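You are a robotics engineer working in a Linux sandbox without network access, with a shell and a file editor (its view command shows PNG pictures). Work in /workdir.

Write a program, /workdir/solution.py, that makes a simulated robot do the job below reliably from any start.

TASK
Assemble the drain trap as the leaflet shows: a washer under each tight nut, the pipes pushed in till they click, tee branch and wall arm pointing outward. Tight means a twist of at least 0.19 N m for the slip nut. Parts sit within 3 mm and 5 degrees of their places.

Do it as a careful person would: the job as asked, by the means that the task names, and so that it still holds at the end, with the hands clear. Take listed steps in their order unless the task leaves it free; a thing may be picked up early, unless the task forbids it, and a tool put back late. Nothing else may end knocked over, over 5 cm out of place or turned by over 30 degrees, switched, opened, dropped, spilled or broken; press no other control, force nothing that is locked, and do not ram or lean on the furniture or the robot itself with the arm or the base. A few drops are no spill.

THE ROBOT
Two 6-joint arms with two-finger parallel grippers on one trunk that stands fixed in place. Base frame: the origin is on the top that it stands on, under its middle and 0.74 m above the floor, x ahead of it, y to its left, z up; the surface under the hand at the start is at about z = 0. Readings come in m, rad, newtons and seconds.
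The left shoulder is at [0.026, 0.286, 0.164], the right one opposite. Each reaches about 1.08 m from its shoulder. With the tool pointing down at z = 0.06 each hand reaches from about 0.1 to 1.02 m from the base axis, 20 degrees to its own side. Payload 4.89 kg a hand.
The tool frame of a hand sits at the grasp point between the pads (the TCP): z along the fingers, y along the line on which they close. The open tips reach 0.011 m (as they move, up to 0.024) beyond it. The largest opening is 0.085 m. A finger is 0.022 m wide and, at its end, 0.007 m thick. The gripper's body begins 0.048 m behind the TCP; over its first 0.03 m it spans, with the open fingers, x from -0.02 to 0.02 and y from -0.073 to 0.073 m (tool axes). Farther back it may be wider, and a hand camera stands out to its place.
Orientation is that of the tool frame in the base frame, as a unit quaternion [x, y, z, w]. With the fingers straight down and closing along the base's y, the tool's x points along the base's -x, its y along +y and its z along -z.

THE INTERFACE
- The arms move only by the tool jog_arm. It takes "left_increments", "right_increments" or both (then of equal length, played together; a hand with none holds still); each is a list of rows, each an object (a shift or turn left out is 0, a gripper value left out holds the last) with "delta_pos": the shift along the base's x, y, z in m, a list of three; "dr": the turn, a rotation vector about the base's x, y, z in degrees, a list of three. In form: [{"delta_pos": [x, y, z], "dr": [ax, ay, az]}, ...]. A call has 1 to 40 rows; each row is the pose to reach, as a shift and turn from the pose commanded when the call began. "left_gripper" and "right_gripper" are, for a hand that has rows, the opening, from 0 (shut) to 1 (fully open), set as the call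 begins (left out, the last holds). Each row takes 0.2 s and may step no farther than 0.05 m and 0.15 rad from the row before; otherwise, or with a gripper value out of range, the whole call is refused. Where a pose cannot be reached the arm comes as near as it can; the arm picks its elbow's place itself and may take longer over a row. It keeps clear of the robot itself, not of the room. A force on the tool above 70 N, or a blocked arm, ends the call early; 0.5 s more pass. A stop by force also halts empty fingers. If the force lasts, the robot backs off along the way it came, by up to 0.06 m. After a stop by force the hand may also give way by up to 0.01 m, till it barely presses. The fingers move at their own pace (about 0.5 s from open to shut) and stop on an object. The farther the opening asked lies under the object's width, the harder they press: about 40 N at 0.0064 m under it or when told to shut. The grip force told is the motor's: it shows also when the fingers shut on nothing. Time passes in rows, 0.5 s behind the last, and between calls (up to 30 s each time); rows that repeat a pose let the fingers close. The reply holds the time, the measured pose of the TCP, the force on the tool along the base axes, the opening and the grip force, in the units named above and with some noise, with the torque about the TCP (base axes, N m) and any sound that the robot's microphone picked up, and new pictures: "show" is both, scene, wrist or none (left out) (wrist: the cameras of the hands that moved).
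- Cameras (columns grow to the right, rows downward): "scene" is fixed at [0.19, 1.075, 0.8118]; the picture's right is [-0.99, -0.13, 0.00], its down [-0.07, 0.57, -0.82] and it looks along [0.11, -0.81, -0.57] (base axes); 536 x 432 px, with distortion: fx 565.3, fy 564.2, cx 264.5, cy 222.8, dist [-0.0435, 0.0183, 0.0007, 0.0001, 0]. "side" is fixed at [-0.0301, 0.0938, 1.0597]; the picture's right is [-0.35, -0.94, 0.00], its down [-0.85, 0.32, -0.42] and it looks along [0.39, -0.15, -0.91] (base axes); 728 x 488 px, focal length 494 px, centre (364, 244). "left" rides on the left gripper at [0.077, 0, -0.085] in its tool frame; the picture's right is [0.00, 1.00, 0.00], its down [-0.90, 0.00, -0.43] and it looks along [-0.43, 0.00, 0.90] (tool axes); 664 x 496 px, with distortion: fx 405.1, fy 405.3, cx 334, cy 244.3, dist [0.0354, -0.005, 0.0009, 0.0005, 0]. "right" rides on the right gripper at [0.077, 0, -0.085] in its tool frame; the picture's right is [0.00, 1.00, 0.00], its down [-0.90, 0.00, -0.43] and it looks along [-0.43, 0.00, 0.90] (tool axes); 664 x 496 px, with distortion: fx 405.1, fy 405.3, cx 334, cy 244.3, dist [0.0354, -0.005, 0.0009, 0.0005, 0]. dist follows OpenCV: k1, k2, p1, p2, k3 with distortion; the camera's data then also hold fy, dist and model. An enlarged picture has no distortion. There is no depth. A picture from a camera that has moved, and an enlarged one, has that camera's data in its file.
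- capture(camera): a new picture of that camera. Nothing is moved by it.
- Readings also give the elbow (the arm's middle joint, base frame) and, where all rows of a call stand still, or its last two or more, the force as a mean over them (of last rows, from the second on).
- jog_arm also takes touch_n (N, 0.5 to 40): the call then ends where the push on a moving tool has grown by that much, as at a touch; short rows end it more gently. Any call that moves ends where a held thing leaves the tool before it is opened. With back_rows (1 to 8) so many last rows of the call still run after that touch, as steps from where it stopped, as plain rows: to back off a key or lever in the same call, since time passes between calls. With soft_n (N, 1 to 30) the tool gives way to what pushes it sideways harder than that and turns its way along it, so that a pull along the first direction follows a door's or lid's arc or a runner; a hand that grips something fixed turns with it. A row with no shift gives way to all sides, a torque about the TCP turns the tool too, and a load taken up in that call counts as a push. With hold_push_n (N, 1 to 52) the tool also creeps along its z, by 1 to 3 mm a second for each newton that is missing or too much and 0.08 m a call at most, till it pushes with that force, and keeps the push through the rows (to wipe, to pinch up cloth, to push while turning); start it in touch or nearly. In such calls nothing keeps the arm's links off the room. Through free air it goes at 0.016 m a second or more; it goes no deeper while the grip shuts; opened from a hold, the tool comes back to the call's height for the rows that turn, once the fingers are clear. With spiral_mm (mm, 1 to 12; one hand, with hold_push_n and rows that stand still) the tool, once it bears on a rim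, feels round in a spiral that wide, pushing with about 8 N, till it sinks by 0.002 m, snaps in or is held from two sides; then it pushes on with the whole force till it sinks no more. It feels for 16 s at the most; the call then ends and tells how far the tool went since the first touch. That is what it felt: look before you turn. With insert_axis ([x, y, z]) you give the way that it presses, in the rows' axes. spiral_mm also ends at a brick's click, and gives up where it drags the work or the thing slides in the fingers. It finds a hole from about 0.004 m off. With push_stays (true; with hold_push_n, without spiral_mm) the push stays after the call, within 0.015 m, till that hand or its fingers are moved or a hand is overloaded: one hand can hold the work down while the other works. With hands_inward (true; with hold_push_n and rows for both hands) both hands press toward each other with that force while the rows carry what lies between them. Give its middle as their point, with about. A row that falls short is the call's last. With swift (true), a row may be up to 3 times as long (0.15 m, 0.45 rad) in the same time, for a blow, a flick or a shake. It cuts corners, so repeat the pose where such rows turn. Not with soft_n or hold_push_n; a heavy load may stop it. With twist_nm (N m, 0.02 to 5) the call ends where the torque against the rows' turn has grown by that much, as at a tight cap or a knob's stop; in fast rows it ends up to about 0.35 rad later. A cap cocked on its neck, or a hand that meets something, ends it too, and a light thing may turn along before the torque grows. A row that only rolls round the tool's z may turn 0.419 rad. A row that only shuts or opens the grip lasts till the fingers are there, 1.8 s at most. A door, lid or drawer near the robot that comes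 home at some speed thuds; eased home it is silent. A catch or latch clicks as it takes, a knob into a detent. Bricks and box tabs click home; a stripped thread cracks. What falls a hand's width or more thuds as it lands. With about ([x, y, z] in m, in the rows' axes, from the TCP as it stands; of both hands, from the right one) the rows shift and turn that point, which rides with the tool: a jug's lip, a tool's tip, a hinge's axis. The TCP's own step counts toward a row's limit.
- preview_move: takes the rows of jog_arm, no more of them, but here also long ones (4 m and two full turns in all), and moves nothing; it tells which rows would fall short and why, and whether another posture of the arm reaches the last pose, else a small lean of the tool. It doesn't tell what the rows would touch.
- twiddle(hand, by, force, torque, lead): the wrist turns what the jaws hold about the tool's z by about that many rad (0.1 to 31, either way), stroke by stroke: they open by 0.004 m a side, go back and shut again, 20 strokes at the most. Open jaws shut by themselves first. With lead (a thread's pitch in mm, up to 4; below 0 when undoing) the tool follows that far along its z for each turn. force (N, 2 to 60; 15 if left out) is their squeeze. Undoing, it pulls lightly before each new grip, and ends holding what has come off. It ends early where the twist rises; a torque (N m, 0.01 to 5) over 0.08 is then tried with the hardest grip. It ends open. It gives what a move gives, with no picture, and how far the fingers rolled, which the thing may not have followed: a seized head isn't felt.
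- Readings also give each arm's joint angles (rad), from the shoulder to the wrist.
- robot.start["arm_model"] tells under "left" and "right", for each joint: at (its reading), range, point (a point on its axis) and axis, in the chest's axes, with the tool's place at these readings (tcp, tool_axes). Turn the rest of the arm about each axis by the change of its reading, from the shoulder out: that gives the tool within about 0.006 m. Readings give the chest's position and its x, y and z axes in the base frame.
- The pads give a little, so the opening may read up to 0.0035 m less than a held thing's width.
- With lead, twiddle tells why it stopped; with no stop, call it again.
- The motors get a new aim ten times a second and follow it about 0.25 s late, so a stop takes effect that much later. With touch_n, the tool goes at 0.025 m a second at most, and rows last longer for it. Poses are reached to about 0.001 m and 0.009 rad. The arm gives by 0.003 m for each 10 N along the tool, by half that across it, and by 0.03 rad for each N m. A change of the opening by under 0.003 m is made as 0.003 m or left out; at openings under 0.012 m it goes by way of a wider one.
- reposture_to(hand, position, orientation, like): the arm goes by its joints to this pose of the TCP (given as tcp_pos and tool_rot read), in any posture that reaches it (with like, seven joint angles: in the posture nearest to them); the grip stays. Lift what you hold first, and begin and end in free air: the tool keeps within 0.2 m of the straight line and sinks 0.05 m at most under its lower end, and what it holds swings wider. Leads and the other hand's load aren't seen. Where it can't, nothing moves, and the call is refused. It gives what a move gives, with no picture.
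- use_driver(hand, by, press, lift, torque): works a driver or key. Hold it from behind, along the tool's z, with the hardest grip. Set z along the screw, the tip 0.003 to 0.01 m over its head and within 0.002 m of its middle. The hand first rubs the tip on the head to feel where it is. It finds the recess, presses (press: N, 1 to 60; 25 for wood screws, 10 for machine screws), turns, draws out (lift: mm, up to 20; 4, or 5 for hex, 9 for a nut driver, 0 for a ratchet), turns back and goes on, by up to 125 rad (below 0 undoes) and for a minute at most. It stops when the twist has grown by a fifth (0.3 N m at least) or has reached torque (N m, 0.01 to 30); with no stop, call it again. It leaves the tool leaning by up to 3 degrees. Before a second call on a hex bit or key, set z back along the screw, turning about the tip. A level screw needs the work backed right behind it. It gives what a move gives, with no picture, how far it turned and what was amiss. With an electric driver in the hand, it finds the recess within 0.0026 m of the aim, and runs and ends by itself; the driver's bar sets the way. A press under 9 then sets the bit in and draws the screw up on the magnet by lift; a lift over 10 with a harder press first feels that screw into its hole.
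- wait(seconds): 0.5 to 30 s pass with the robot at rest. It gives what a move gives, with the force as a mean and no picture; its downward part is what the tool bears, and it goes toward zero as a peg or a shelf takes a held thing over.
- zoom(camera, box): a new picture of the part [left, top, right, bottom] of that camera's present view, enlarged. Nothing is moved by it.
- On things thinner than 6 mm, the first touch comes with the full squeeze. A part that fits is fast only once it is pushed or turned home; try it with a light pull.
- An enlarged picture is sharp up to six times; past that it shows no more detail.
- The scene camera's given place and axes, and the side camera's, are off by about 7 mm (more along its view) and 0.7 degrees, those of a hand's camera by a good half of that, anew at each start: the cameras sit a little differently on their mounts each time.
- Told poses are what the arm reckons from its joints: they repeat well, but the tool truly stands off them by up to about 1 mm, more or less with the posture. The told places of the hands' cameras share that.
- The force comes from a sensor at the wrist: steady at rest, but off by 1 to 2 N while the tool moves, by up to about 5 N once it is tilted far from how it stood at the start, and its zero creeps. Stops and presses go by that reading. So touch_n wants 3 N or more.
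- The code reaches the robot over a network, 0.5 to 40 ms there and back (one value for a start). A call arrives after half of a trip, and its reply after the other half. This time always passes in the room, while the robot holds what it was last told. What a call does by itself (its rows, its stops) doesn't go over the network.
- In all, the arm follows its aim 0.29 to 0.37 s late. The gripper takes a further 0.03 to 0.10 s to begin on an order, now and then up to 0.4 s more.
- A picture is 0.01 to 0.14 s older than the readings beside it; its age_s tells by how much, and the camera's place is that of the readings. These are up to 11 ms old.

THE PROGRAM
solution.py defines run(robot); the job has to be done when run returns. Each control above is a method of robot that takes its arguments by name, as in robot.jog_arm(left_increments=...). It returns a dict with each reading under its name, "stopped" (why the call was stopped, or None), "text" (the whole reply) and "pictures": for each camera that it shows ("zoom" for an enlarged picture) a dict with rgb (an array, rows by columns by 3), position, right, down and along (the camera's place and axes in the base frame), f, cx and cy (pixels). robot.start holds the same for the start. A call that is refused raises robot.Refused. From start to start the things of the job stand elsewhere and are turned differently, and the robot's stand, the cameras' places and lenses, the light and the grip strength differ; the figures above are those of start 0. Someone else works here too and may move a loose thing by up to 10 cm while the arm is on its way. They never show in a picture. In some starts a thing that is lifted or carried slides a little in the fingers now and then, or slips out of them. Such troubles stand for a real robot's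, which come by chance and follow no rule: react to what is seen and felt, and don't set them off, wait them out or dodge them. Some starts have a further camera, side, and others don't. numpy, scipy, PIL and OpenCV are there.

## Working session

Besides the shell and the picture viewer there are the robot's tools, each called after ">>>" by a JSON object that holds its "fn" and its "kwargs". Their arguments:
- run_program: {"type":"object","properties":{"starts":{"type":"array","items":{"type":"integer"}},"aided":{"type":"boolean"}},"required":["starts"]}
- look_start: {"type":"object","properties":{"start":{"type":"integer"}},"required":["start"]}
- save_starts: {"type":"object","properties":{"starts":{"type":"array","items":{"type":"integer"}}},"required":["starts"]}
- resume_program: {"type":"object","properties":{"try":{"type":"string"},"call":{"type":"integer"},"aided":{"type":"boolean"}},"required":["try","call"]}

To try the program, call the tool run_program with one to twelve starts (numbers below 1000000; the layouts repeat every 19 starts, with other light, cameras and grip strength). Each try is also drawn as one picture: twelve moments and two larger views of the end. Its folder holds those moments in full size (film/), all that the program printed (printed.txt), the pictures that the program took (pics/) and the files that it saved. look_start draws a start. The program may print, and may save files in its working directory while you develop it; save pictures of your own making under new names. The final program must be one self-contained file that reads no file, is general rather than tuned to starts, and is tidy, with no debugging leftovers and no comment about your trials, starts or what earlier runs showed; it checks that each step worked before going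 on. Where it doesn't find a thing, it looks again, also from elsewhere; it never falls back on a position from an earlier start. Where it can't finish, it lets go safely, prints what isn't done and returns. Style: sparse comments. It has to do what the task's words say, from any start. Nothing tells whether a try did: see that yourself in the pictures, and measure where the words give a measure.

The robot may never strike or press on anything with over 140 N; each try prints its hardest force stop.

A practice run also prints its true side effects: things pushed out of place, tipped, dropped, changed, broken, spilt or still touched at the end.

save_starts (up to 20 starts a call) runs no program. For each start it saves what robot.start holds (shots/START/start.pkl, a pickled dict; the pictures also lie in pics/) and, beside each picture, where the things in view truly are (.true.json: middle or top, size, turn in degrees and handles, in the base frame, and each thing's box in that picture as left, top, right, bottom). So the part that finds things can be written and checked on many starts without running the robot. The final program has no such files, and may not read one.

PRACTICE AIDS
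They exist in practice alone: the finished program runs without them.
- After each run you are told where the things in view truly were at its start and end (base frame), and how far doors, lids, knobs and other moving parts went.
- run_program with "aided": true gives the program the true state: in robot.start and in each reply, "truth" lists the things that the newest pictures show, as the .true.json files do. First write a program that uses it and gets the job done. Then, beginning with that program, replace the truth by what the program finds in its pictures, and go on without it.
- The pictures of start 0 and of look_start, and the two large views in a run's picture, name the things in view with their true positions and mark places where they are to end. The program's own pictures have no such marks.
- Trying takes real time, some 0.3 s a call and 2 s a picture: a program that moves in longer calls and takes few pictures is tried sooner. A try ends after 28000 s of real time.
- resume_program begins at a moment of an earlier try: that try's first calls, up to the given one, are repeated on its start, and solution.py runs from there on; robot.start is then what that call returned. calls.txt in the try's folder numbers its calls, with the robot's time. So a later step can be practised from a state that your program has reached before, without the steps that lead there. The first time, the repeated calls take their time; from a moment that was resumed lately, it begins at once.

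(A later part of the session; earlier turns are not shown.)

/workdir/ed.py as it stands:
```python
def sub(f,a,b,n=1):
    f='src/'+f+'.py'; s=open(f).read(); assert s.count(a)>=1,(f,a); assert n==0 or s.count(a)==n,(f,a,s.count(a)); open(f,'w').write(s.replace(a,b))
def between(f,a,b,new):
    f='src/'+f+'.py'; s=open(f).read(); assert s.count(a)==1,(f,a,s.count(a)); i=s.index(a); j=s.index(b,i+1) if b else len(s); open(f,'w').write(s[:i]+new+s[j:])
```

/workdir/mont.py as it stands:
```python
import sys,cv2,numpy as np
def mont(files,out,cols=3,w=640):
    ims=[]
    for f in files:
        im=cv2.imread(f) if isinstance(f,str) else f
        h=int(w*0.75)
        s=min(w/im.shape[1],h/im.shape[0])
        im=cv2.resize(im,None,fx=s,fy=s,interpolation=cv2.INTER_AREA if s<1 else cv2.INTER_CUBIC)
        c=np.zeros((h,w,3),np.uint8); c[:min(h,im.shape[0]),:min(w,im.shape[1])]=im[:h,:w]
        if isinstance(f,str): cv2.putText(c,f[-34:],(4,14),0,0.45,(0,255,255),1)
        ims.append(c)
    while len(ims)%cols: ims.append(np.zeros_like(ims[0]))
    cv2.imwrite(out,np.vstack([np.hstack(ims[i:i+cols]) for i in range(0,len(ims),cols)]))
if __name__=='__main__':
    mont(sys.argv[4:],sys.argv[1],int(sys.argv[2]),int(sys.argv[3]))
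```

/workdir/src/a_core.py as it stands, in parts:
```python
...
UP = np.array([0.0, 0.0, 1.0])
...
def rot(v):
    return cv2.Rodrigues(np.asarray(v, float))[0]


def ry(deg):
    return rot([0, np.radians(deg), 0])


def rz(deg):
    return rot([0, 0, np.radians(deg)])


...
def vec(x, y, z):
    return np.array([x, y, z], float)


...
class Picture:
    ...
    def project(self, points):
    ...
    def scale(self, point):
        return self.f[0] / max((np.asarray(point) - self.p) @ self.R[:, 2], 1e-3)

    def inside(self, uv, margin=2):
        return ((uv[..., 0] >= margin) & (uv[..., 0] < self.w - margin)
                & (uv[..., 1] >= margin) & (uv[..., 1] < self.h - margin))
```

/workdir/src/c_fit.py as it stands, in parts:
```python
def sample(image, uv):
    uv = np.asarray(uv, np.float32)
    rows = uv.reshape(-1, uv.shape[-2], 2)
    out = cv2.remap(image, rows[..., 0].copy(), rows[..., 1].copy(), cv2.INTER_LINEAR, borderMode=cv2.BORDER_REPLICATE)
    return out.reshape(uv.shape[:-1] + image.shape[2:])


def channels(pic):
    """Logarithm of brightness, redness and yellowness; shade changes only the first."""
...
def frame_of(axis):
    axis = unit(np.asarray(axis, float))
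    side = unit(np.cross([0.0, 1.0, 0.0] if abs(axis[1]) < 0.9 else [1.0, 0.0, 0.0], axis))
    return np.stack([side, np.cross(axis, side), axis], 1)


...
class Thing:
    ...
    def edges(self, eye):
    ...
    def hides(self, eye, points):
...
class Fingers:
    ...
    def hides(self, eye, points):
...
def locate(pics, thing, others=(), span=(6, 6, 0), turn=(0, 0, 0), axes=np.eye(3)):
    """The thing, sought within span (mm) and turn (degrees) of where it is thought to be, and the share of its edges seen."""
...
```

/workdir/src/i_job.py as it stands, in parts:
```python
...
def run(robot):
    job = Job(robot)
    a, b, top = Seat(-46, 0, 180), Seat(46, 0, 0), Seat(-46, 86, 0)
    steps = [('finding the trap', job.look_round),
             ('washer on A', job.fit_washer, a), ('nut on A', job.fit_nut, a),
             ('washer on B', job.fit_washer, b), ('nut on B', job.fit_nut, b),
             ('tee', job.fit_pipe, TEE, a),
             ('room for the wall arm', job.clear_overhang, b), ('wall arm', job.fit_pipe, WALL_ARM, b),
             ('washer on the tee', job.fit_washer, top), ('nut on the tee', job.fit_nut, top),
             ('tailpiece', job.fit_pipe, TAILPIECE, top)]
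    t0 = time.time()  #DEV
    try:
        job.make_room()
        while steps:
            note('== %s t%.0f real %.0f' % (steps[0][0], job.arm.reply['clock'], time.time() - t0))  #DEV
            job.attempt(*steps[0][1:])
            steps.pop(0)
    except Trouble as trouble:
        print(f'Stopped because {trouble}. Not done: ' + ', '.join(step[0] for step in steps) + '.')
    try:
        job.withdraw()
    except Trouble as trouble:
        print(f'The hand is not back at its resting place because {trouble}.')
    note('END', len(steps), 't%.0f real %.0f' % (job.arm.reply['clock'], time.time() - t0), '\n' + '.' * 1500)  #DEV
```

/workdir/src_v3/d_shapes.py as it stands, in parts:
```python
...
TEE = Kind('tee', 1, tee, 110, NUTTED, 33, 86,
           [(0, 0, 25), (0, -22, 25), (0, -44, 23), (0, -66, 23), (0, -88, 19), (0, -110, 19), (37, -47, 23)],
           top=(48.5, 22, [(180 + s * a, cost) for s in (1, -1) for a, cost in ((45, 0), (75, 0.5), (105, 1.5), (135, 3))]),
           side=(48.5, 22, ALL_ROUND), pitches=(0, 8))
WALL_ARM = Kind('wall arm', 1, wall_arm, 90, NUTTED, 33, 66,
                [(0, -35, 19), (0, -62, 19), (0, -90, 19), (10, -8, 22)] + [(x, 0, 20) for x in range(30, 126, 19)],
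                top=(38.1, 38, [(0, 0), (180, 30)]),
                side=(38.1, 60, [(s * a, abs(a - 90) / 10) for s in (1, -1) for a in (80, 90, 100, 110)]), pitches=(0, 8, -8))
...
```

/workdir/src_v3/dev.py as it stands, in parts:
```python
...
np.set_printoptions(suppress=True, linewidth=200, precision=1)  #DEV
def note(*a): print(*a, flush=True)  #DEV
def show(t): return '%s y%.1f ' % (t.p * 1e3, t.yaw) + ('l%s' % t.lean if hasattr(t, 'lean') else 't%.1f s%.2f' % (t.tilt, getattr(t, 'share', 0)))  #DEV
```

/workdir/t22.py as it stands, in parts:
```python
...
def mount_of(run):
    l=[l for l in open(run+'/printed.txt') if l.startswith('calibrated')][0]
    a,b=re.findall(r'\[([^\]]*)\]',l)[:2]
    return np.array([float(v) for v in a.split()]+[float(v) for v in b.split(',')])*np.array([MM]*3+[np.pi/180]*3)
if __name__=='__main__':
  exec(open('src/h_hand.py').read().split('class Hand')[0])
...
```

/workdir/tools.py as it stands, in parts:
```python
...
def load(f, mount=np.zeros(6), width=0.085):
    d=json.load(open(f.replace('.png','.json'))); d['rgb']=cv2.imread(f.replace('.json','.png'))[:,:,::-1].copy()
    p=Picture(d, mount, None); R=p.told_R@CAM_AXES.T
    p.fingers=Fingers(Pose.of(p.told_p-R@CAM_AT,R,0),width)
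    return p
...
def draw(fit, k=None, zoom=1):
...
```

>>> {"fn": "run_program", "kwargs": {"starts": [1,4,3,5,6,7]}}

```text
start 1: the program ran to its end; ended at 1432 s after 713 calls; force stops 0; side effects: none; picture: runs/027_start1/film.png
truly, at the start (base frame, m): clamped trap bend middle [0.304, -0.002, 0.059], turned 84.0 degrees; slip washer middle [0.225, 0.329, 0.009], turned -92.0 degrees; slip washer middle [0.222, 0.257, 0.009], turned -92.0 degrees; slip washer middle [0.22, 0.185, 0.009], turned -92.0 degrees; slip nut middle [0.214, -0.226, 0.014], turned -77.0 degrees; slip nut middle [0.231, -0.303, 0.014], turned -77.0 degrees; baffle tee middle [0.316, 0.288, 0.059], turned -92.0 degrees; wall arm middle [0.32, -0.271, 0.059], turned -77.0 degrees; slip nut middle [0.248, -0.38, 0.014], turned -77.0 degrees; tailpiece middle [0.313, 0.184, 0.047], turned -92.0 degrees; drain trap leaflet middle [0.52, -0.297, 0.133], turned -92.0 degrees; blue work t-shirt middle [0.527, 0.099, 0.04], its own corners (two of the hem, then the upper outer ends) [[0.41, 0.109, 0.002], [0.538, 0.117, 0.002], [0.426, -0.005, 0.002], [0.454, 0.169, 0.001]], the middle of its top edge [0.661, 0.075, 0.005], 13% lying open; folded work t-shirt middle [0.529, -0.671, 0.037], turned -89.0 degrees; folded work t-shirt middle [0.546, -0.666, 0.017], turned -91.0 degrees; slip washer tray middle [0.27, 0.256, 0.015], turned -92.0 degrees; disposer motor leaflet middle [0.629, 0.345, 0.813], turned -90.0 degrees
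truly, at the end (base frame, m): clamped trap bend middle [0.302, -0.001, 0.059], turned 84.0 degrees; slip washer middle [0.297, -0.047, 0.206], turned 82.0 degrees; slip washer middle [0.308, 0.044, 0.12], turned -111.0 degrees; slip washer middle [0.297, -0.047, 0.12], turned -93.0 degrees; slip nut middle [0.297, -0.047, 0.117], turned -71.0 degrees; slip nut middle [0.308, 0.044, 0.117], turned -91.0 degrees; baffle tee middle [0.296, -0.06, 0.149], turned 84.0 degrees; wall arm middle [0.314, 0.102, 0.149], turned 83.0 degrees; slip nut middle [0.297, -0.047, 0.203], turned -70.0 degrees; tailpiece middle [0.297, -0.047, 0.223], turned -56.0 degrees; slip washer tray middle [0.27, 0.255, 0.015], turned -92.0 degrees; blue work t-shirt middle [0.528, 0.099, 0.04], its own corners (two of the hem, then the upper outer ends) [[0.41, 0.109, 0.002], [0.538, 0.117, 0.002], [0.43, -0.009, 0.005], [0.454, 0.169, 0.001]], the middle of its top edge [0.661, 0.075, 0.005], 13% lying open; grinding chamber leaflet middle [0.629, -0.115, 0.813], turned -90.0 degrees
 pose is now the measured one [286.4 -59.9 229.7] y-129.0 l[ 71.7 -58.9]
  spiral ft joints allow a turn about the tool's z of: [1.222, -0.698] | chest position: [0.0, 0.0, 0.1639] | chest axes: [[1.0, 0.0, 0.0], [0.0, 1.0, 0.0], [0.0, 0.0, 1.0]]
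  gap [-2.1  0.9  0.5] [ 4.4  0.8 10.7] False
 placed [297.3 -48.1 267.4] y140.0 t0.8 s0.82 off [-1.5  1.3  1.7]
take tailpiece [297.2 -48.  308.6] y-55.1 l[-0.2  0.2] part [297.2 -48.4 267.3] y140.0 t0.0 s0.87
take tailpiece [297.5 -48.1 273.4] y-55.1 l[-0.2  0.2] part [297.  -48.2 267.2] y140.0 t0.0 s0.93
 closed [297.5 -48.1 273.6] y-55.1 l[-0.2  0.2] 44.8 [-0.8 -0.3  1. ] 30.7
  push [297.5 -48.1 273.6] [-1.   0.   5.1]
  push [297.3 -48.3 273.5] [-0.3  0.4  7.8]
  push [297.4 -48.5 273.4] [-1.1  0.7 12.3]
  push [297.6 -48.6 273.6] [-1.3  0.9 14.7]
  ! t1422 snap |  [297.4 -48.2 272.5] y-55.1 l[-0.3  0. ]
  push [297.4 -48.2 272.5] [-1.1  2.5 17.2]
 placed [296.9 -48.3 266.2] y140.0 t0.3 s0.85 off [-0.4 -0.3 -1.2]
END 0 t1432 real 1077 
............................................................................................................................................................................................................................................................................................................................................................................................................................................................................................................................................................................................................................................................................................................................................................................................................................................................................................................................................................................................................................................................................................................................................................................................................................................................................................................................................................................................................................................................................................................................................................

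start 4: the program ran to its end; ended at 1194 s after 564 calls; force stops 0; side effects: none; picture: runs/027_start4/film.png
truly, at the start (base frame, m): clamped trap bend middle [0.17, -0.09, 0.059], turned 1.0 degrees; slip washer middle [0.197, 0.277, 0.009], turned -89.0 degrees; slip washer middle [0.199, 0.205, 0.009], turned -89.0 degrees; slip washer middle [0.201, 0.133, 0.009], turned -89.0 degrees; slip nut middle [0.201, -0.289, 0.014], turned -86.0 degrees; slip nut middle [0.206, -0.368, 0.014], turned -86.0 degrees; baffle tee middle [0.291, 0.241, 0.059], turned -89.0 degrees; wall arm middle [0.299, -0.349, 0.059], turned -86.0 degrees; slip nut middle [0.212, -0.447, 0.014], turned -86.0 degrees; tailpiece middle [0.294, 0.138, 0.047], turned -89.0 degrees; drain trap leaflet middle [0.484, -0.338, 0.133], turned -92.0 degrees; blue work t-shirt middle [0.477, 0.048, 0.04], its own corners (two of the hem, then the upper outer ends) [[0.36, 0.058, 0.002], [0.488, 0.067, 0.002], [0.376, -0.056, 0.002], [0.404, 0.119, 0.001]], the middle of its top edge [0.611, 0.024, 0.005], 13% lying open; slip nut tray middle [0.25, -0.365, 0.038], turned -86.0 degrees
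truly, at the end (base frame, m): clamped trap bend middle [0.169, -0.089, 0.059], turned 1.0 degrees; slip washer middle [0.197, 0.277, 0.009], turned -89.0 degrees; slip washer middle [0.215, -0.088, 0.12], turned -109.0 degrees; slip washer middle [0.123, -0.09, 0.12], turned -109.0 degrees; slip nut middle [0.123, -0.09, 0.117], turned -81.0 degrees; slip nut middle [0.215, -0.088, 0.117], turned -120.0 degrees; baffle tee middle [0.318, 0.366, 0.055], turned 80.0 degrees; wall arm middle [0.299, -0.349, 0.059], turned -86.0 degrees; slip nut middle [0.212, -0.447, 0.014], turned -86.0 degrees; tailpiece middle [0.294, 0.138, 0.047], turned -89.0 degrees; slip washer tray middle [0.247, 0.206, 0.015], turned -89.0 degrees; grinding chamber leaflet middle [0.579, -0.165, 0.813], turned -90.0 degrees; blue work t-shirt middle [0.477, 0.048, 0.04], its own corners (two of the hem, then the upper outer ends) [[0.36, 0.058, 0.002], [0.488, 0.067, 0.002], [0.376, -0.056, 0.002], [0.404, 0.119, 0.001]], the middle of its top edge [0.611, 0.024, 0.005], 13% lying open
ROUBLE t940 the tee is not to be found
  glance tee [123.  -91.5 204.9] y-178.5 t0.0 s0.00 -> [118.9 -98.7 199.2] y-179.0 t1.9 s0.29
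 board [168.  -89.1 118.9] y0.9 t0.0 s0.88
TROUBLE t1002 the tee is not to be found
  glance tee [123.  -91.5 204.9] y-178.5 t0.0 s0.00 -> [119.1 -98.3 192.8] y-178.7 t2.1 s0.28
 board [167.9 -89.1 118.9] y0.9 t0.0 s0.88
TROUBLE t1063 the tee is not to be found
  glance tee [123.  -91.5 204.9] y-178.5 t0.0 s0.00 -> [119.3 -99.6 194.8] y-178.9 t1.9 s0.28
  glance tee [115.5 -87.8 116.7] y0.8 t0.0 s0.28 -> [101.5 -97.2 102. ] y6.8 t7.0 s0.23
 board [168.  -89.  118.9] y0.9 t0.0 s0.86
TROUBLE t1127 the tee is not to be found
  glance tee [123.  -91.5 204.9] y-178.5 t0.0 s0.00 -> [118.9 -99.3 194.2] y-178.9 t2.1 s0.28
 board [168.  -89.2 118.9] y0.9 t0.0 s0.82
TROUBLE t1189 the tee is not to be found
Stopped because the tee is not to be found. Not done: tee, room for the wall arm, wall arm, washer on the tee, nut on the tee, tailpiece.
END 6 t1194 real 964 
............................................................................................................................................................................................................................................................................................................................................................................................................................................................................................................................................................................................................................................................................................................................................................................................................................................................................................................................................................................................................................................................................................................................................................................................................................................................................................................................................................................................................................................................................................................................................................

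start 3: the program ran to its end; ended at 1875 s after 943 calls; force stops 0; side effects: none; picture: runs/027_start3/film.png
truly, at the start (base frame, m): clamped trap bend middle [0.264, -0.029, 0.059], turned -13.0 degrees; slip washer middle [0.231, 0.33, 0.009], turned -90.0 degrees; slip washer middle [0.231, 0.258, 0.009], turned -90.0 degrees; slip washer middle [0.23, 0.186, 0.009], turned -90.0 degrees; slip nut middle [0.244, -0.223, 0.014], turned -101.0 degrees; slip nut middle [0.229, -0.301, 0.014], turned -101.0 degrees; baffle tee middle [0.324, 0.291, 0.059], turned -90.0 degrees; wall arm middle [0.323, -0.307, 0.059], turned -101.0 degrees; slip nut middle [0.213, -0.378, 0.014], turned -101.0 degrees; tailpiece middle [0.323, 0.187, 0.047], turned -90.0 degrees; blue work t-shirt middle [0.527, 0.099, 0.04], its own corners (two of the hem, then the upper outer ends) [[0.41, 0.109, 0.002], [0.538, 0.117, 0.002], [0.426, -0.005, 0.002], [0.454, 0.169, 0.001]], the middle of its top edge [0.661, 0.075, 0.005], 13% lying open; drain trap leaflet middle [0.539, -0.289, 0.133], turned -93.0 degrees; slip washer tray middle [0.279, 0.257, 0.015], turned -90.0 degrees; folded work t-shirt middle [0.529, -0.671, 0.037], turned -89.0 degrees; folded work t-shirt middle [0.546, -0.666, 0.017], turned -91.0 degrees; slip nut tray middle [0.272, -0.309, 0.038], turned -101.0 degrees
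truly, at the end (base frame, m): clamped trap bend middle [0.263, -0.028, 0.059], turned -14.0 degrees; slip washer middle [0.231, 0.33, 0.009], turned -90.0 degrees; slip washer middle [0.308, -0.039, 0.12], turned -110.0 degrees; slip washer middle [0.219, -0.017, 0.12], turned -91.0 degrees; slip nut middle [0.219, -0.017, 0.117], turned -97.0 degrees; slip nut middle [0.308, -0.039, 0.117], turned -94.0 degrees; baffle tee middle [0.206, -0.014, 0.149], turned -13.0 degrees; wall arm middle [0.303, -0.384, 0.045], turned -105.0 degrees; slip nut middle [0.213, -0.379, 0.014], turned -101.0 degrees; tailpiece middle [0.323, 0.187, 0.047], turned -90.0 degrees; slip washer tray middle [0.279, 0.257, 0.015], turned -90.0 degrees; blue work t-shirt middle [0.527, 0.099, 0.04], its own corners (two of the hem, then the upper outer ends) [[0.41, 0.109, 0.002], [0.538, 0.117, 0.002], [0.426, -0.005, 0.002], [0.454, 0.169, 0.001]], the middle of its top edge [0.661, 0.075, 0.005], 13% lying open; grinding chamber leaflet middle [0.629, -0.115, 0.813], turned -90.0 degrees
all arm [ 287.3 -410.7  103.2] y72.9 t16.4 s0.25
  examined wall arm [ 327.  -316.4   76.3] y-110.3 t13.1 s0.29
  glance wall arm [346.8  58.5  94.2] y166.3 t0.0 s0.48 -> [347.9  54.8 103. ] y165.7 t2.0 s0.41
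  glance wall arm [223.7  87.8  93.2] y-13.6 t0.0 s0.49 -> [228.4  72.2  67.7] y-14.7 t29.0 s0.63
  examined wall arm [221.4  53.6  48.3] y-13.8 t26.9 s0.29
  glance wall arm [170.1 378.4  94.7] y-90.3 t0.0 s0.29 -> [167.9 370.6  68.6] y-89.9 t2.3 s0.37
  glance wall arm [ 337.7 -357.5   22. ] y-120.0 t90.0 s0.00 -> [ 335.7 -352.8   52.9] y-118.6 t92.7 s0.25
  glance wall arm [ 327.9 -289.2   89.3] y-106.1 t0.0 s0.32 -> [ 319.2 -297.4  121.9] y-113.7 t5.5 s0.29
  glance wall arm [310.8 170.9  94.3] y17.0 t0.0 s0.34 -> [314.1 179.8  71.8] y25.7 t3.2 s0.35
 board [263.5 -27.8 118.6] y-13.6 t0.0 s0.88
TROUBLE t1871 the wall arm is not to be found
Stopped because the wall arm is not to be found. Not done: wall arm, washer on the tee, nut on the tee, tailpiece.
END 4 t1875 real 1676 
............................................................................................................................................................................................................................................................................................................................................................................................................................................................................................................................................................................................................................................................................................................................................................................................................................................................................................................................................................................................................................................................................................................................................................................................................................................................................................................................................................................................................................................................................................................................................................

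start 5: the program ran to its end; ended at 779 s after 413 calls; force stops 0; side effects: none; picture: runs/027_start5/film.png
truly, at the start (base frame, m): clamped trap bend middle [0.309, -0.004, 0.059], turned -91.0 degrees; slip washer middle [0.231, 0.331, 0.009], turned -94.0 degrees; slip washer middle [0.226, 0.259, 0.009], turned -94.0 degrees; slip washer middle [0.221, 0.188, 0.009], turned -94.0 degrees; slip nut middle [0.236, -0.244, 0.014], turned -92.0 degrees; slip nut middle [0.233, -0.323, 0.014], turned -92.0 degrees; baffle tee middle [0.321, 0.286, 0.059], turned -94.0 degrees; wall arm middle [0.327, -0.315, 0.059], turned -92.0 degrees; slip nut middle [0.23, -0.402, 0.014], turned -92.0 degrees; tailpiece middle [0.314, 0.183, 0.047], turned -94.0 degrees; drain trap leaflet middle [0.523, -0.295, 0.133], turned -88.0 degrees; blue work t-shirt middle [0.527, 0.098, 0.04], its own corners (two of the hem, then the upper outer ends) [[0.41, 0.108, 0.002], [0.538, 0.117, 0.002], [0.426, -0.006, 0.002], [0.454, 0.169, 0.001]], the middle of its top edge [0.661, 0.074, 0.005], 13% lying open; slip nut tray middle [0.277, -0.325, 0.038], turned -92.0 degrees; slip washer tray middle [0.274, 0.256, 0.015], turned -94.0 degrees
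truly, at the end (base frame, m): clamped trap bend middle [0.307, -0.003, 0.059], turned -90.0 degrees; slip washer middle [0.231, 0.331, 0.009], turned -94.0 degrees; slip washer middle [0.307, -0.049, 0.12], turned -111.0 degrees; slip washer middle [0.308, 0.042, 0.12], turned -96.0 degrees; slip nut middle [0.308, 0.043, 0.117], turned -94.0 degrees; slip nut middle [0.307, -0.049, 0.117], turned -105.0 degrees; baffle tee middle [0.308, 0.056, 0.149], turned -91.0 degrees; wall arm middle [0.353, -0.218, 0.019], turned 174.0 degrees; slip nut middle [0.23, -0.402, 0.014], turned -92.0 degrees; tailpiece middle [0.314, 0.183, 0.047], turned -94.0 degrees; slip washer tray middle [0.274, 0.256, 0.015], turned -94.0 degrees; blue work t-shirt middle [0.527, 0.098, 0.04], its own corners (two of the hem, then the upper outer ends) [[0.41, 0.108, 0.002], [0.538, 0.117, 0.002], [0.426, -0.006, 0.002], [0.454, 0.169, 0.001]], the middle of its top edge [0.661, 0.074, 0.005], 13% lying open; grinding chamber leaflet middle [0.629, -0.115, 0.813], turned -90.0 degrees
 20.1] part [ 412.7 -188.6   19.5] y174.5 t88.9 s0.79
TROUBLE t729 the fingers cannot get round the wall arm
 board [306.3  -3.5 118.2] y-90.1 t0.0 s0.90
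take wall arm [ 406.9 -231.   167.4] y-96.5 l[-15.3  -9. ] part [ 412.4 -189.    20.4] y174.5 t88.8 s0.99
 short 5.783565039740181 [-2.4  0.7  6.6] [0.16, -0.17, 0.09]
take wall arm [ 406.1 -232.4  165.8] y-97.1 l[-14.9  -8.4] part [ 412.3 -189.    20.3] y174.5 t88.8 s0.98
TROUBLE t750 the fingers cannot get round the wall arm
 board [306.5  -3.6 118.2] y-90.1 t0.0 s0.90
take wall arm [ 413.4 -237.9  186.4] y-95.0 l[ 2.6 19.2] part [ 412.6 -188.6   19.7] y174.4 t88.9 s0.79
 short 43.01275557279712 [ 1.3 -1.5  0.9] [0.25, 0.23, -0.05]
take wall arm [ 412.5 -237.8  188.2] y-95.4 l[ 3.2 20.2] part [ 412.9 -188.8   19.5] y174.4 t88.9 s0.81
TROUBLE t773 the fingers cannot get round the wall arm
Stopped because the fingers cannot get round the wall arm. Not done: wall arm, washer on the tee, nut on the tee, tailpiece.
END 4 t779 real 506 
............................................................................................................................................................................................................................................................................................................................................................................................................................................................................................................................................................................................................................................................................................................................................................................................................................................................................................................................................................................................................................................................................................................................................................................................................................................................................................................................................................................................................................................................................................................................................................

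start 6: the program ran to its end; ended at 1805 s after 803 calls; force stops 0; side effects: none; picture: runs/027_start6/film.png
truly, at the start (base frame, m): clamped trap bend middle [0.212, -0.051, 0.059], turned 94.0 degrees; slip washer middle [0.25, 0.291, 0.009], turned -90.0 degrees; slip washer middle [0.25, 0.219, 0.009], turned -90.0 degrees; slip washer middle [0.251, 0.147, 0.009], turned -90.0 degrees; slip nut middle [0.234, -0.249, 0.014], turned -92.0 degrees; slip nut middle [0.232, -0.328, 0.014], turned -92.0 degrees; baffle tee middle [0.343, 0.253, 0.059], turned -90.0 degrees; wall arm middle [0.326, -0.319, 0.059], turned -92.0 degrees; slip nut middle [0.23, -0.407, 0.014], turned -92.0 degrees; tailpiece middle [0.344, 0.15, 0.047], turned -90.0 degrees; drain trap leaflet middle [0.516, -0.32, 0.133], turned -96.0 degrees; blue work t-shirt middle [0.527, 0.049, 0.04], its own corners (two of the hem, then the upper outer ends) [[0.41, 0.059, 0.002], [0.538, 0.067, 0.002], [0.427, -0.055, 0.002], [0.454, 0.119, 0.001]], the middle of its top edge [0.661, 0.025, 0.005], 13% lying open; slip nut tray middle [0.276, -0.329, 0.038], turned -92.0 degrees; folded work t-shirt middle [0.529, -0.721, 0.037], turned -89.0 degrees; folded work t-shirt middle [0.546, -0.716, 0.017], turned -91.0 degrees; shirt board middle [0.535, -0.717, 0.004], turned -90.0 degrees
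truly, at the end (base frame, m): clamped trap bend middle [0.211, -0.05, 0.059], turned 93.0 degrees; slip washer middle [0.25, 0.291, 0.009], turned -90.0 degrees; slip washer middle [0.209, -0.004, 0.12], turned -110.0 degrees; slip washer middle [0.213, -0.096, 0.12], turned -101.0 degrees; slip nut middle [0.213, -0.096, 0.117], turned -86.0 degrees; slip nut middle [0.232, -0.328, 0.014], turned -92.0 degrees; baffle tee middle [0.214, -0.11, 0.149], turned 93.0 degrees; wall arm middle [0.367, -0.138, 0.037], turned -15.0 degrees; slip nut middle [0.208, -0.005, 0.117], turned 66.0 degrees; tailpiece middle [0.344, 0.15, 0.047], turned -90.0 degrees; slip washer tray middle [0.298, 0.219, 0.015], turned -90.0 degrees; blue work t-shirt middle [0.527, 0.049, 0.04], its own corners (two of the hem, then the upper outer ends) [[0.41, 0.059, 0.002], [0.538, 0.067, 0.002], [0.427, -0.055, 0.002], [0.454, 0.119, 0.001]], the middle of its top edge [0.661, 0.025, 0.005], 13% lying open; grinding chamber leaflet middle [0.629, -0.165, 0.813], turned -90.0 degrees
2.5 t90.0 s0.00 -> [ 203.6 -118.7   15. ] y76.4 t73.1 s0.22
  glance wall arm [212.7 -63.1  22. ] y-97.5 t90.0 s0.00 -> [225.7 -73.3  51.4] y-91.7 t82.0 s0.29
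  glance wall arm [238.  -96.5  22. ] y-0.0 t90.0 s0.00 -> [235.8 -83.2  27.4] y-0.2 t105.1 s0.18
  glance wall arm [ 132.4 -153.1   93.9] y2.8 t0.0 s0.39 -> [ 133.3 -157.   108.1] y4.5 t7.3 s0.35
  glance wall arm [ 260.3 -147.1   94.2] y-177.3 t0.0 s0.52 -> [ 261.1 -147.7   95.8] y-177.8 t1.4 s0.44
  glance wall arm [372.8 342.   94.6] y-179.6 t0.0 s0.30 -> [375.  343.2  76.9] y180.0 t3.4 s0.22
  glance wall arm [ 294.8 -132.8   22. ] y-105.0 t90.0 s0.00 -> [ 281.9 -121.9   41.1] y-105.6 t77.5 s0.17
  glance wall arm [ 265.5 -112.    22. ] y-90.0 t90.0 s0.00 -> [ 267.6 -128.6   24.4] y-87.4 t84.2 s0.22
 board [210.5 -50.8 118.4] y92.7 t0.0 s0.94
TROUBLE t1800 the wall arm is not to be found
Stopped because the wall arm is not to be found. Not done: wall arm, washer on the tee, nut on the tee, tailpiece.
END 4 t1805 real 1697 
............................................................................................................................................................................................................................................................................................................................................................................................................................................................................................................................................................................................................................................................................................................................................................................................................................................................................................................................................................................................................................................................................................................................................................................................................................................................................................................................................................................................................................................................................................................................................................

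start 7: the program ran to its end; ended at 1166 s after 696 calls; force stops 0; side effects: none; picture: runs/027_start7/film.png
truly, at the start (base frame, m): clamped trap bend middle [0.186, -0.021, 0.059], turned 49.0 degrees; slip washer middle [0.242, 0.322, 0.009], turned -90.0 degrees; slip washer middle [0.242, 0.25, 0.009], turned -90.0 degrees; slip washer middle [0.242, 0.178, 0.009], turned -90.0 degrees; slip nut middle [0.23, -0.236, 0.014], turned -98.0 degrees; slip nut middle [0.219, -0.314, 0.014], turned -98.0 degrees; baffle tee middle [0.335, 0.284, 0.059], turned -90.0 degrees; wall arm middle [0.314, -0.315, 0.059], turned -98.0 degrees; slip nut middle [0.209, -0.392, 0.014], turned -98.0 degrees; tailpiece middle [0.335, 0.18, 0.047], turned -90.0 degrees; drain trap leaflet middle [0.512, -0.293, 0.133], turned -93.0 degrees; blue work t-shirt middle [0.527, 0.098, 0.04], its own corners (two of the hem, then the upper outer ends) [[0.41, 0.108, 0.002], [0.538, 0.117, 0.002], [0.426, -0.006, 0.002], [0.454, 0.169, 0.001]], the middle of its top edge [0.661, 0.074, 0.005], 13% lying open; slip washer tray middle [0.29, 0.25, 0.015], turned -90.0 degrees
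truly, at the end (base frame, m): clamped trap bend middle [0.186, -0.022, 0.059], turned 48.0 degrees; slip washer middle [0.242, 0.322, 0.009], turned -90.0 degrees; slip washer middle [0.216, 0.012, 0.12], turned -130.0 degrees; slip washer middle [0.155, -0.056, 0.12], turned -91.0 degrees; slip nut middle [0.155, -0.056, 0.117], turned -99.0 degrees; slip nut middle [0.216, 0.012, 0.117], turned -173.0 degrees; baffle tee middle [0.147, -0.067, 0.149], turned 56.0 degrees; wall arm middle [0.314, -0.315, 0.059], turned -98.0 degrees; slip nut middle [0.209, -0.392, 0.014], turned -98.0 degrees; tailpiece middle [0.335, 0.18, 0.047], turned -90.0 degrees; slip washer tray middle [0.29, 0.25, 0.015], turned -90.0 degrees; blue work t-shirt middle [0.527, 0.098, 0.04], its own corners (two of the hem, then the upper outer ends) [[0.41, 0.108, 0.002], [0.538, 0.117, 0.002], [0.426, -0.006, 0.002], [0.454, 0.169, 0.001]], the middle of its top edge [0.661, 0.074, 0.005], 13% lying open; grinding chamber leaflet middle [0.629, -0.115, 0.813], turned -90.0 degrees
7 -56.8 205.1] y-123.8 t0.0 s0.78
 closed [154.5 -56.3 204.9] y11.4 l[0.2 0. ] 48.4 [-0.6  1.   0.5] 44.6
  push [154.6 -56.2 204.9] [-0.4  4.9  2.9]
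  push [154.6 -56.2 204.9] [-0.8  6.2  7.9]
  push [154.6 -56.2 204.9] [-1.1  6.7 10.4]
  push [154.6 -56.3 204.8] [-1.6  7.8 15.1]
  push [154.7 -56.2 204.7] [-1.9  4.7 17.1]
  push [154.7 -56.2 204.7] [-2.3  6.1 21.9]
  push [154.6 -56.3 204.6] [-2.4  9.7 25. ]
  push [154.7 -56.2 204.4] [-2.7  6.8 26.8]
  push [154.9 -56.4 203.3] [-2.6  6.9 30. ]
  push [154.8 -56.4 202.8] [-0.2  6.5 30.7]
  push [154.9 -56.4 200.6] [-0.4  7.1 29.1]
  push [154.6 -56.4 199.9] [-0.9  7.8 31.6]
  push [154.8 -56.5 198.2] [-0.4  8.  30.4]
  push [154.6 -56.4 197.5] [-0.7  8.9 32.1]
 placed [155.1 -57.1 205. ] y-124.0 t0.3 s0.84 off [ 0.1 -0.1  0. ]
TROUBLE t1157 the tee does not point outward
Stopped because the tee does not point outward. Not done: tee, room for the wall arm, wall arm, washer on the tee, nut on the tee, tailpiece.
END 6 t1166 real 883 
............................................................................................................................................................................................................................................................................................................................................................................................................................................................................................................................................................................................................................................................................................................................................................................................................................................................................................................................................................................................................................................................................................................................................................................................................................................................................................................................................................................................................................................................................................................................................................
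```

```bash
cd /workdir && python3 - <<'E'
from ed import *
sub('dev',"def note(*a): print(*a, flush=True)  #DEV","def note(*a): print(*a, file=open('log.txt', 'a'), flush=True)  #DEV")
sub('i_job',"""time.time() - t0), '\\n' + '.' * 1500)  #DEV""","""time.time() - t0))  #DEV""")
E
cat > log.sh <<'E'
# log.sh run [pattern]
for d in runs/$1_start*; do echo "#### $d"; cat $(find $d -name log.txt) $d/printed.txt | grep -E "${2:-TROUBLE|SLIP|  ! |examined|spiral|hidden|END|Stopped|Error|laid}" | cut -c1-${W:-150} | head -${N:-45}; done
E
sed -n '/== tee/,$p' runs/027_start7/printed.txt | grep -v -E "glance|  no |push" | cut -c1-170 | head -32;  grep -A14 -m1 "closed.*48\.[0-9]* .*" <(sed -n '/== tee/,$p' runs/027_start7/printed.txt | sed -n '/placed/,$p') | grep push | head -12
```

```text
== tee t505 real 386
 board [185.  -21.  118.5] y48.8 t0.0 s0.94
take tee [334.9 268.9 156. ] y-135.2 l[-0.2 -0.2] part [335.1 269.6 114.6] y89.9 t0.0 s0.87
take tee [335.1 269.9 114. ] y-135.1 l[-0.2 -0.2] part [334.9 269.4 114.7] y90.0 t0.0 s0.88
 closed [335.  269.9 114.3] y-135.1 l[-0.2 -0.2] 48.4 [0.6 0.3 0.9] 44.9
  ! t526 thud |  [274.2 108.7 249.9] y-65.9 l[0.3 0.1]
SLIP tee [274.2 108.7 249.8] y-65.9 l[0.3 0.1]
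TROUBLE t528 the arm was stopped on its way
  examined tee [176.1 226.6  57.1] y56.7 t90.1 s0.49
 board [184.8 -21.1 118.5] y48.8 t0.0 s0.86
take tee [185.4 220.3 153. ] y-32.9 l[ 1.8 -1.1] part [175.8 226.9  56.3] y51.8 t91.2 s0.53
take tee [185.  221.2  68.2] y-32.9 l[-1.9 -0.3] part [176.6 226.7  56.8] y56.7 t90.1 s0.81
 closed [186.4 221.   68.3] y-32.9 l[-1.2  0.7] 50.1 [0.6 0.2 1.1] 45.2
 held [175.2 225.9 199.7] y57.9 t89.9 s0.85 change [-0.1 -1.2 -0.3]
 held [153.  -58.3 260.9] y-131.1 t0.1 s0.82 change [0.7 1.6 2.1]
 held [155.5 -56.2 251.2] y-130.9 t0.2 s0.81 change [-0.2 -0.1 -0.1]
  gap [-0.5 -0.4 31.2] [ 1.8 -0.5  0.8] True
  gap [-0.  -0.2 18.9] [-0.8  0.5 -0.1] True
 placed [155.2 -54.6 204.6] y-129.7 t2.9 s0.61 off [-0.3  1.6  0.1]
take tee [155.3 -55.1 246.7] y5.6 l[-0.   0.1] part [155.2 -54.9 206.1] y-127.6 t0.0 s0.60
take tee [155.3 -55.  205.2] y7.5 l[-0.   0.1] part [154.9 -54.5 206. ] y-127.3 t0.0 s0.53
 closed [155.3 -55.1 205.5] y7.5 l[-0.   0.1] 49.6 [ 0.5 -0.3  0.6] 45.0
  ! t706 snap |  [155.1 -54.2 204.3] y3.6 l[-0.1  0.1]
 placed [154.6 -54.8 205.1] y-123.4 t0.2 s0.84 off [-0.6 -0.2  0.5]
TROUBLE t712 the tee does not point outward
 board [184.9 -20.9 118.5] y48.9 t0.0 s0.84
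 placed [154.7 -54.8 205.1] y-123.2 t0.1 s0.83 off [0.1 0.1 0. ]
take tee [155.2 -54.6 245.2] y11.6 l[ 0.4 -0.1] part [154.5 -55.  205.4] y-123.3 t0.0 s0.83
take tee [154.5 -54.4 204.6] y11.6 l[-0.1  0.1] part [154.5 -54.7 205.1] y-123.2 t0.0 s0.79
 closed [154.4 -54.2 204.8] y11.6 l[-0.   0.1] 48.4 [0.5 0.8 1.5] 44.7
 placed [154.5 -55.2 205.1] y-123.4 t0.2 s0.83 off [-0.2 -0.4 -0.1]
TROUBLE t752 the tee does not point outward
  push [154.3 -54.1 204.7] [-0.6  0.6  2.8]
  push [154.3 -54.1 204.7] [-1.   1.6  7.8]
  push [154.4 -54.1 204.7] [-1.2  2.2 10.3]
  push [154.4 -54.1 204.6] [-1.7  3.4 15.2]
  push [154.4 -54.1 204.6] [-1.9  4.  17.6]
  push [154.5 -54.1 204.5] [-2.4  5.1 22.4]
  push [154.5 -54.1 204.5] [-2.6  5.7 24.8]
  push [154.5 -54.1 204.3] [-2.7  6.1 27. ]
  push [154.8 -54.3 203.1] [-3.   6.9 30. ]
  push [154.8 -54.2 202.3] [-3.4  6.8 30.6]
  push [155.  -54.3 199.9] [-3.1  7.4 29. ]
  push [155.  -54.3 199.6] [-3.9  7.9 31.2]
```

```bash
cd /workdir && for s in 4 3 6; do grep -h -A3 -E "SLIP (tee|wall)" runs/027_start$s/printed.txt | grep SLIP; ls runs/027_start$s/pics/*_left.png | tail -7 | tr '\n' ' ' | sed 's#runs/027_start./pics/##g'; echo; done; python3 mont.py m1.png 3 560 $(ls runs/027_start4/pics/*_left.png | tail -7 | head -6 | sed -n '1p;6p') $(ls runs/027_start3/pics/*_left.png | tail -7 | head -6 | sed -n '3p;4p') $(ls runs/027_start6/pics/*_left.png | tail -7 | head -6 | sed -n '1p;3p')
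```

```text
SLIP tee [272.7 190.  250.1] y-31.0 l[ 0.2 -0.2]
593_left.png 597_left.png 600_left.png 604_left.png 607_left.png 610_left.png 613_left.png 
SLIP wall arm [ 337.3 -235.5  215.1] y-94.6 l[0.3 0.2]
943_left.png 952_left.png 955_left.png 976_left.png 987_left.png 991_left.png 996_left.png 
SLIP wall arm [263.7 -91.8 302. ] y7.3 l[ 0.  -0.2]
832_left.png 835_left.png 845_left.png 849_left.png 853_left.png 856_left.png 861_left.png 
```

View /workdir/m1.png

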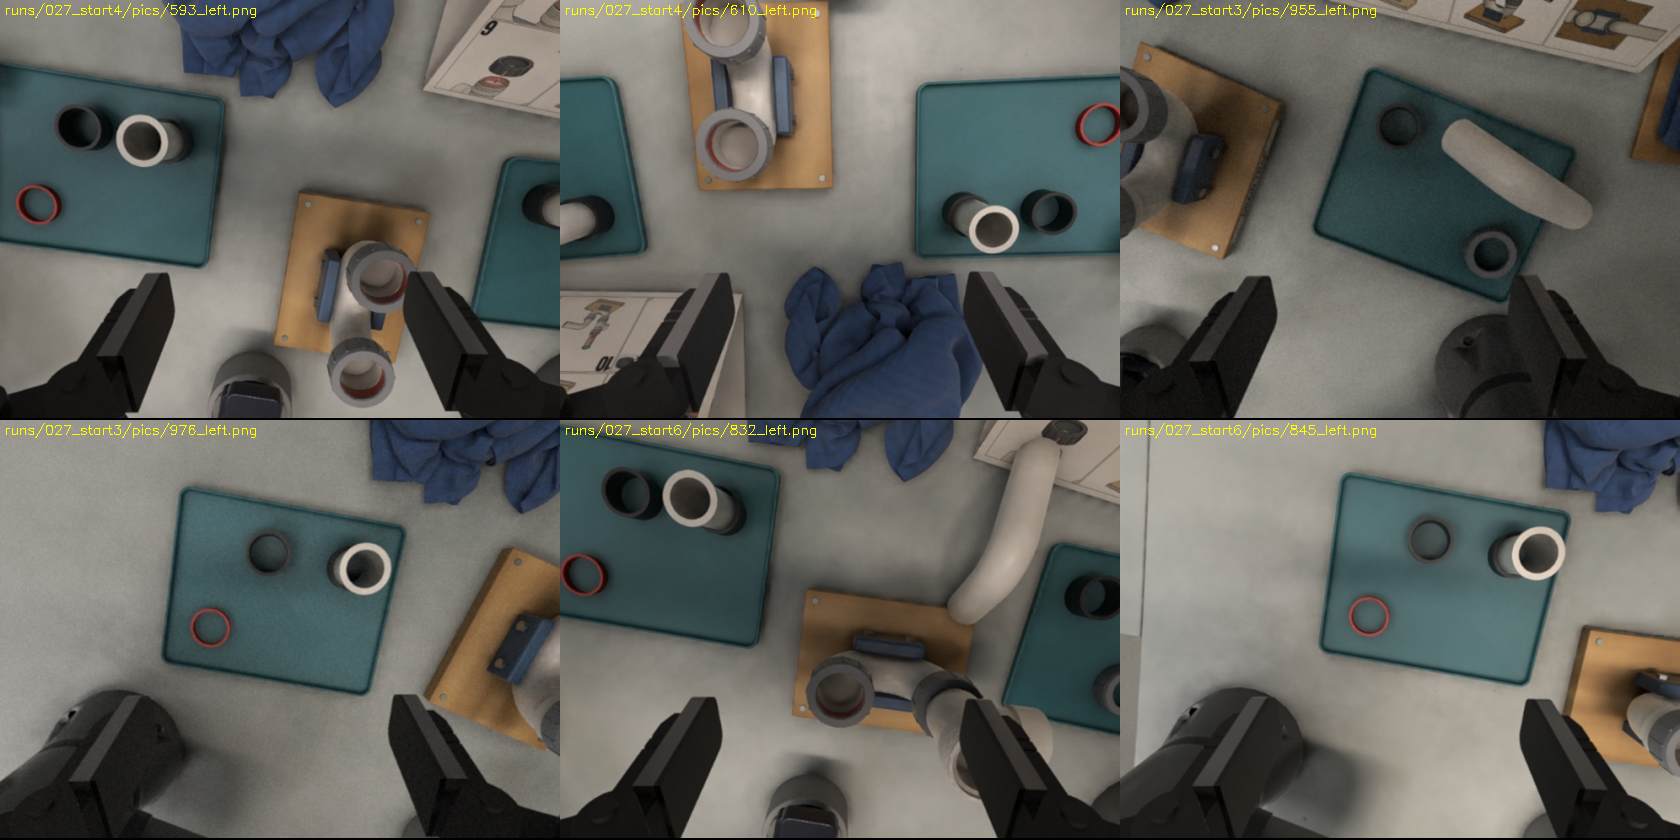

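```bash
cd /workdir && cat > t26.py <<'E'
from t22 import *
from numpy.lib.stride_tricks import sliding_window_view
def sweep(pic, kind, middle, reach, count=30):
    shape = kind.fallen; cell = shape.size / 32
    F, far, k = frame_of(pic.p - middle), np.linalg.norm(pic.p - middle), int(reach / cell)
    n = k + 40
    uv = pic.project(middle + np.moveaxis(np.mgrid[-n:n + 1, -n:n + 1], 0, -1) * cell @ F[:, :2].T)
    image = sample(cv2.GaussianBlur(channels(pic), (0, 0), 0.4 * cell * pic.scale(middle)), uv)
    gx, gy = (cv2.Sobel(image, cv2.CV_32F, *d) / 8 for d in ((0, 1), (1, 0)))
    grain = np.sum((gx + 1j * gy) ** 2, -1) / (np.sum(gx * gx + gy * gy, -1) + SOFT ** 2) * pic.inside(uv)
    maps = np.array([gaussian_filter((grain * np.exp(-2j * np.pi * d / 16)).real, BLUR) for d in range(16)], np.float32)
    windows = sliding_window_view(maps, (2 * k + 1, 2 * k + 1), (1, 2))
    spins, found = np.radians(np.arange(0, 360, 6.0))[:, None], []
    for tilt in range(0, 181, 15):
        for roll in np.linspace(0, 360, int(24 * np.sin(np.radians(tilt))) * kind.keyed + 1, endpoint=False):
            R = ry(tilt) @ rz(roll)
            thing = Thing(shape, -R @ shape.middle, R)
            points, tangents, _ = thing.edges(far * UP)
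            use = np.flatnonzero(~thing.hides(far * UP, points))[::2]
            at = (points[use, 0] + 1j * points[use, 1]) * far / (far - points[use, 2]) * np.exp(1j * spins) / cell
            d = np.round((np.arctan2(tangents[use, 1], tangents[use, 0]) + spins) * 16 / np.pi + 8).astype(int) % 16
            i, j = (np.clip(np.round(v).astype(int) + 40, 0, 80) for v in (at.real, at.imag))
            w = flatw(tangents[use])
            scores = np.einsum('spij,p->sij', windows[d, i, j], (w / (w.sum() + PRIOR)).astype(np.float32))
            for s in np.argsort(-scores.max((1, 2)))[:2]:
                shift = (np.array(np.unravel_index(scores[s].argmax(), scores.shape[1:])) - k) * cell
                Q = F @ rot(spins[s, 0] * UP) @ R
                found.append((scores[s].max(), Thing(shape, middle + F[:, :2] @ shift - Q @ shape.middle, Q)))
    found.sort(key=lambda pair: -pair[0])
    return found[:count]
def flatw(t): return np.hypot(t[:,0],t[:,1])
SOFT,BLUR,PRIOR=0.02,1.0,10
CASES=[('027_start3',WALL_ARM,(.303,-.384),(955,952)),('027_start6',WALL_ARM,(.367,-.138),(832,835)),('027_start4',TEE,(.318,.366),None)]
if __name__=='__main__':
  ims=[]
  for run,kind,xy,ns in CASES:
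    run='runs/'+run; m=mount_of(run); c=vec(*xy,.04)
    pics=[load(f,m) for f in sorted(glob.glob(run+'/pics/*_left.png'))[-7:-1]]
    pics=[p for p in pics if p.inside(p.project(c),50)]
    for pic in pics[:4]:
        t0=time.time(); found=sweep(pic,kind,c+[.015,-.01,0],.04); t1=time.time()
        fits=[locate([pic],t,(),(6,6,30),(10,10,8),frame_of(pic.p-c)) for _,t in found[:12]]
        f=max(fits,key=lambda f:f.share)
        print(run[-6:],'%.1f %.1f s'%(t1-t0,time.time()-t1),' '.join('%.2f/%.2f'%(a[0],b.share) for a,b in zip(found,fits)),'|',f.middle*1e3,f.axis,f.R[:,0])
        im=draw(f.fit)[0]; u,v=pic.project(c).astype(int); im=cv2.copyMakeBorder(im,130,130,130,130,0); ims.append(cv2.resize(im[v:v+260,u:u+260],(390,390)))
  ims+=[ims[0]*0]*(-len(ims)%4)
  cv2.imwrite('m1.png',np.vstack([np.hstack(ims[i:i+4]) for i in range(0,len(ims),4)]))
E
python3 t26.py
```

```text
start3 1.6 1.3 s 0.71/1.00 0.66/0.60 0.66/1.00 0.65/0.90 0.64/0.59 0.64/0.64 0.63/0.56 0.62/0.45 0.62/0.56 0.62/0.77 0.62/0.55 0.60/0.62 | [ 303.65 -383.2    50.72] [-0.38 -0.62  0.69] [-0.17 -0.69 -0.71]
start3 1.5 1.3 s 0.70/1.00 0.68/0.54 0.65/1.00 0.64/0.48 0.64/0.54 0.60/0.63 0.60/1.00 0.60/0.40 0.60/0.36 0.59/0.39 0.59/0.50 0.59/0.39 | [ 303.26 -384.28   47.31] [-0.38 -0.61  0.7 ] [-0.17 -0.7  -0.7 ]
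start6 1.3 1.2 s 0.63/0.46 0.63/0.97 0.60/0.65 0.60/0.40 0.60/0.44 0.59/0.94 0.58/0.40 0.58/0.46 0.57/0.34 0.57/0.98 0.56/0.45 0.55/0.58 | [ 369.07 -139.82   38.08] [0.53 0.03 0.85] [ 0.83 -0.23 -0.51]
start6 1.5 1.1 s 0.45/0.90 0.43/0.46 0.42/0.32 0.41/0.90 0.41/0.33 0.40/0.36 0.40/0.39 0.40/0.22 0.40/0.73 0.40/0.21 0.40/0.45 0.40/0.46 | [ 369.28 -140.62   39.77] [0.51 0.02 0.86] [ 0.84 -0.23 -0.49]
start6 1.6 1.0 s 0.50/0.32 0.45/0.36 0.45/0.24 0.45/0.34 0.44/0.56 0.43/0.37 0.43/0.42 0.42/0.31 0.42/0.37 0.42/0.20 0.42/0.33 0.42/0.36 | [ 349.   -160.97   43.5 ] [-0.9   0.43 -0.04] [ 0.18  0.3  -0.94]
start6 1.5 1.0 s 0.56/0.73 0.56/0.63 0.55/0.58 0.54/0.60 0.54/0.64 0.54/0.41 0.53/0.52 0.53/0.54 0.51/0.71 0.51/0.81 0.51/0.53 0.50/0.42 | [ 360.24 -143.79   40.4 ] [-0.17  0.26  0.95] [ 0.94 -0.24  0.24]
start4 2.5 1.3 s 0.50/0.42 0.49/0.39 0.48/0.50 0.45/0.34 0.43/0.57 0.43/0.34 0.43/0.51 0.42/0.46 0.42/0.34 0.42/0.35 0.42/0.33 0.42/0.50 | [316.85 365.77  45.21] [ 0.11 -0.04  0.99] [-0.17 -0.98 -0.02]
start4 2.5 1.4 s 0.41/0.47 0.36/0.43 0.34/0.44 0.33/0.45 0.33/0.43 0.33/0.41 0.33/0.33 0.32/0.44 0.31/0.45 0.31/0.41 0.31/0.36 0.31/0.61 | [317.53 367.08  58.74] [ 0.07  0.12 -0.99] [-0.18 -0.98 -0.13]
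```

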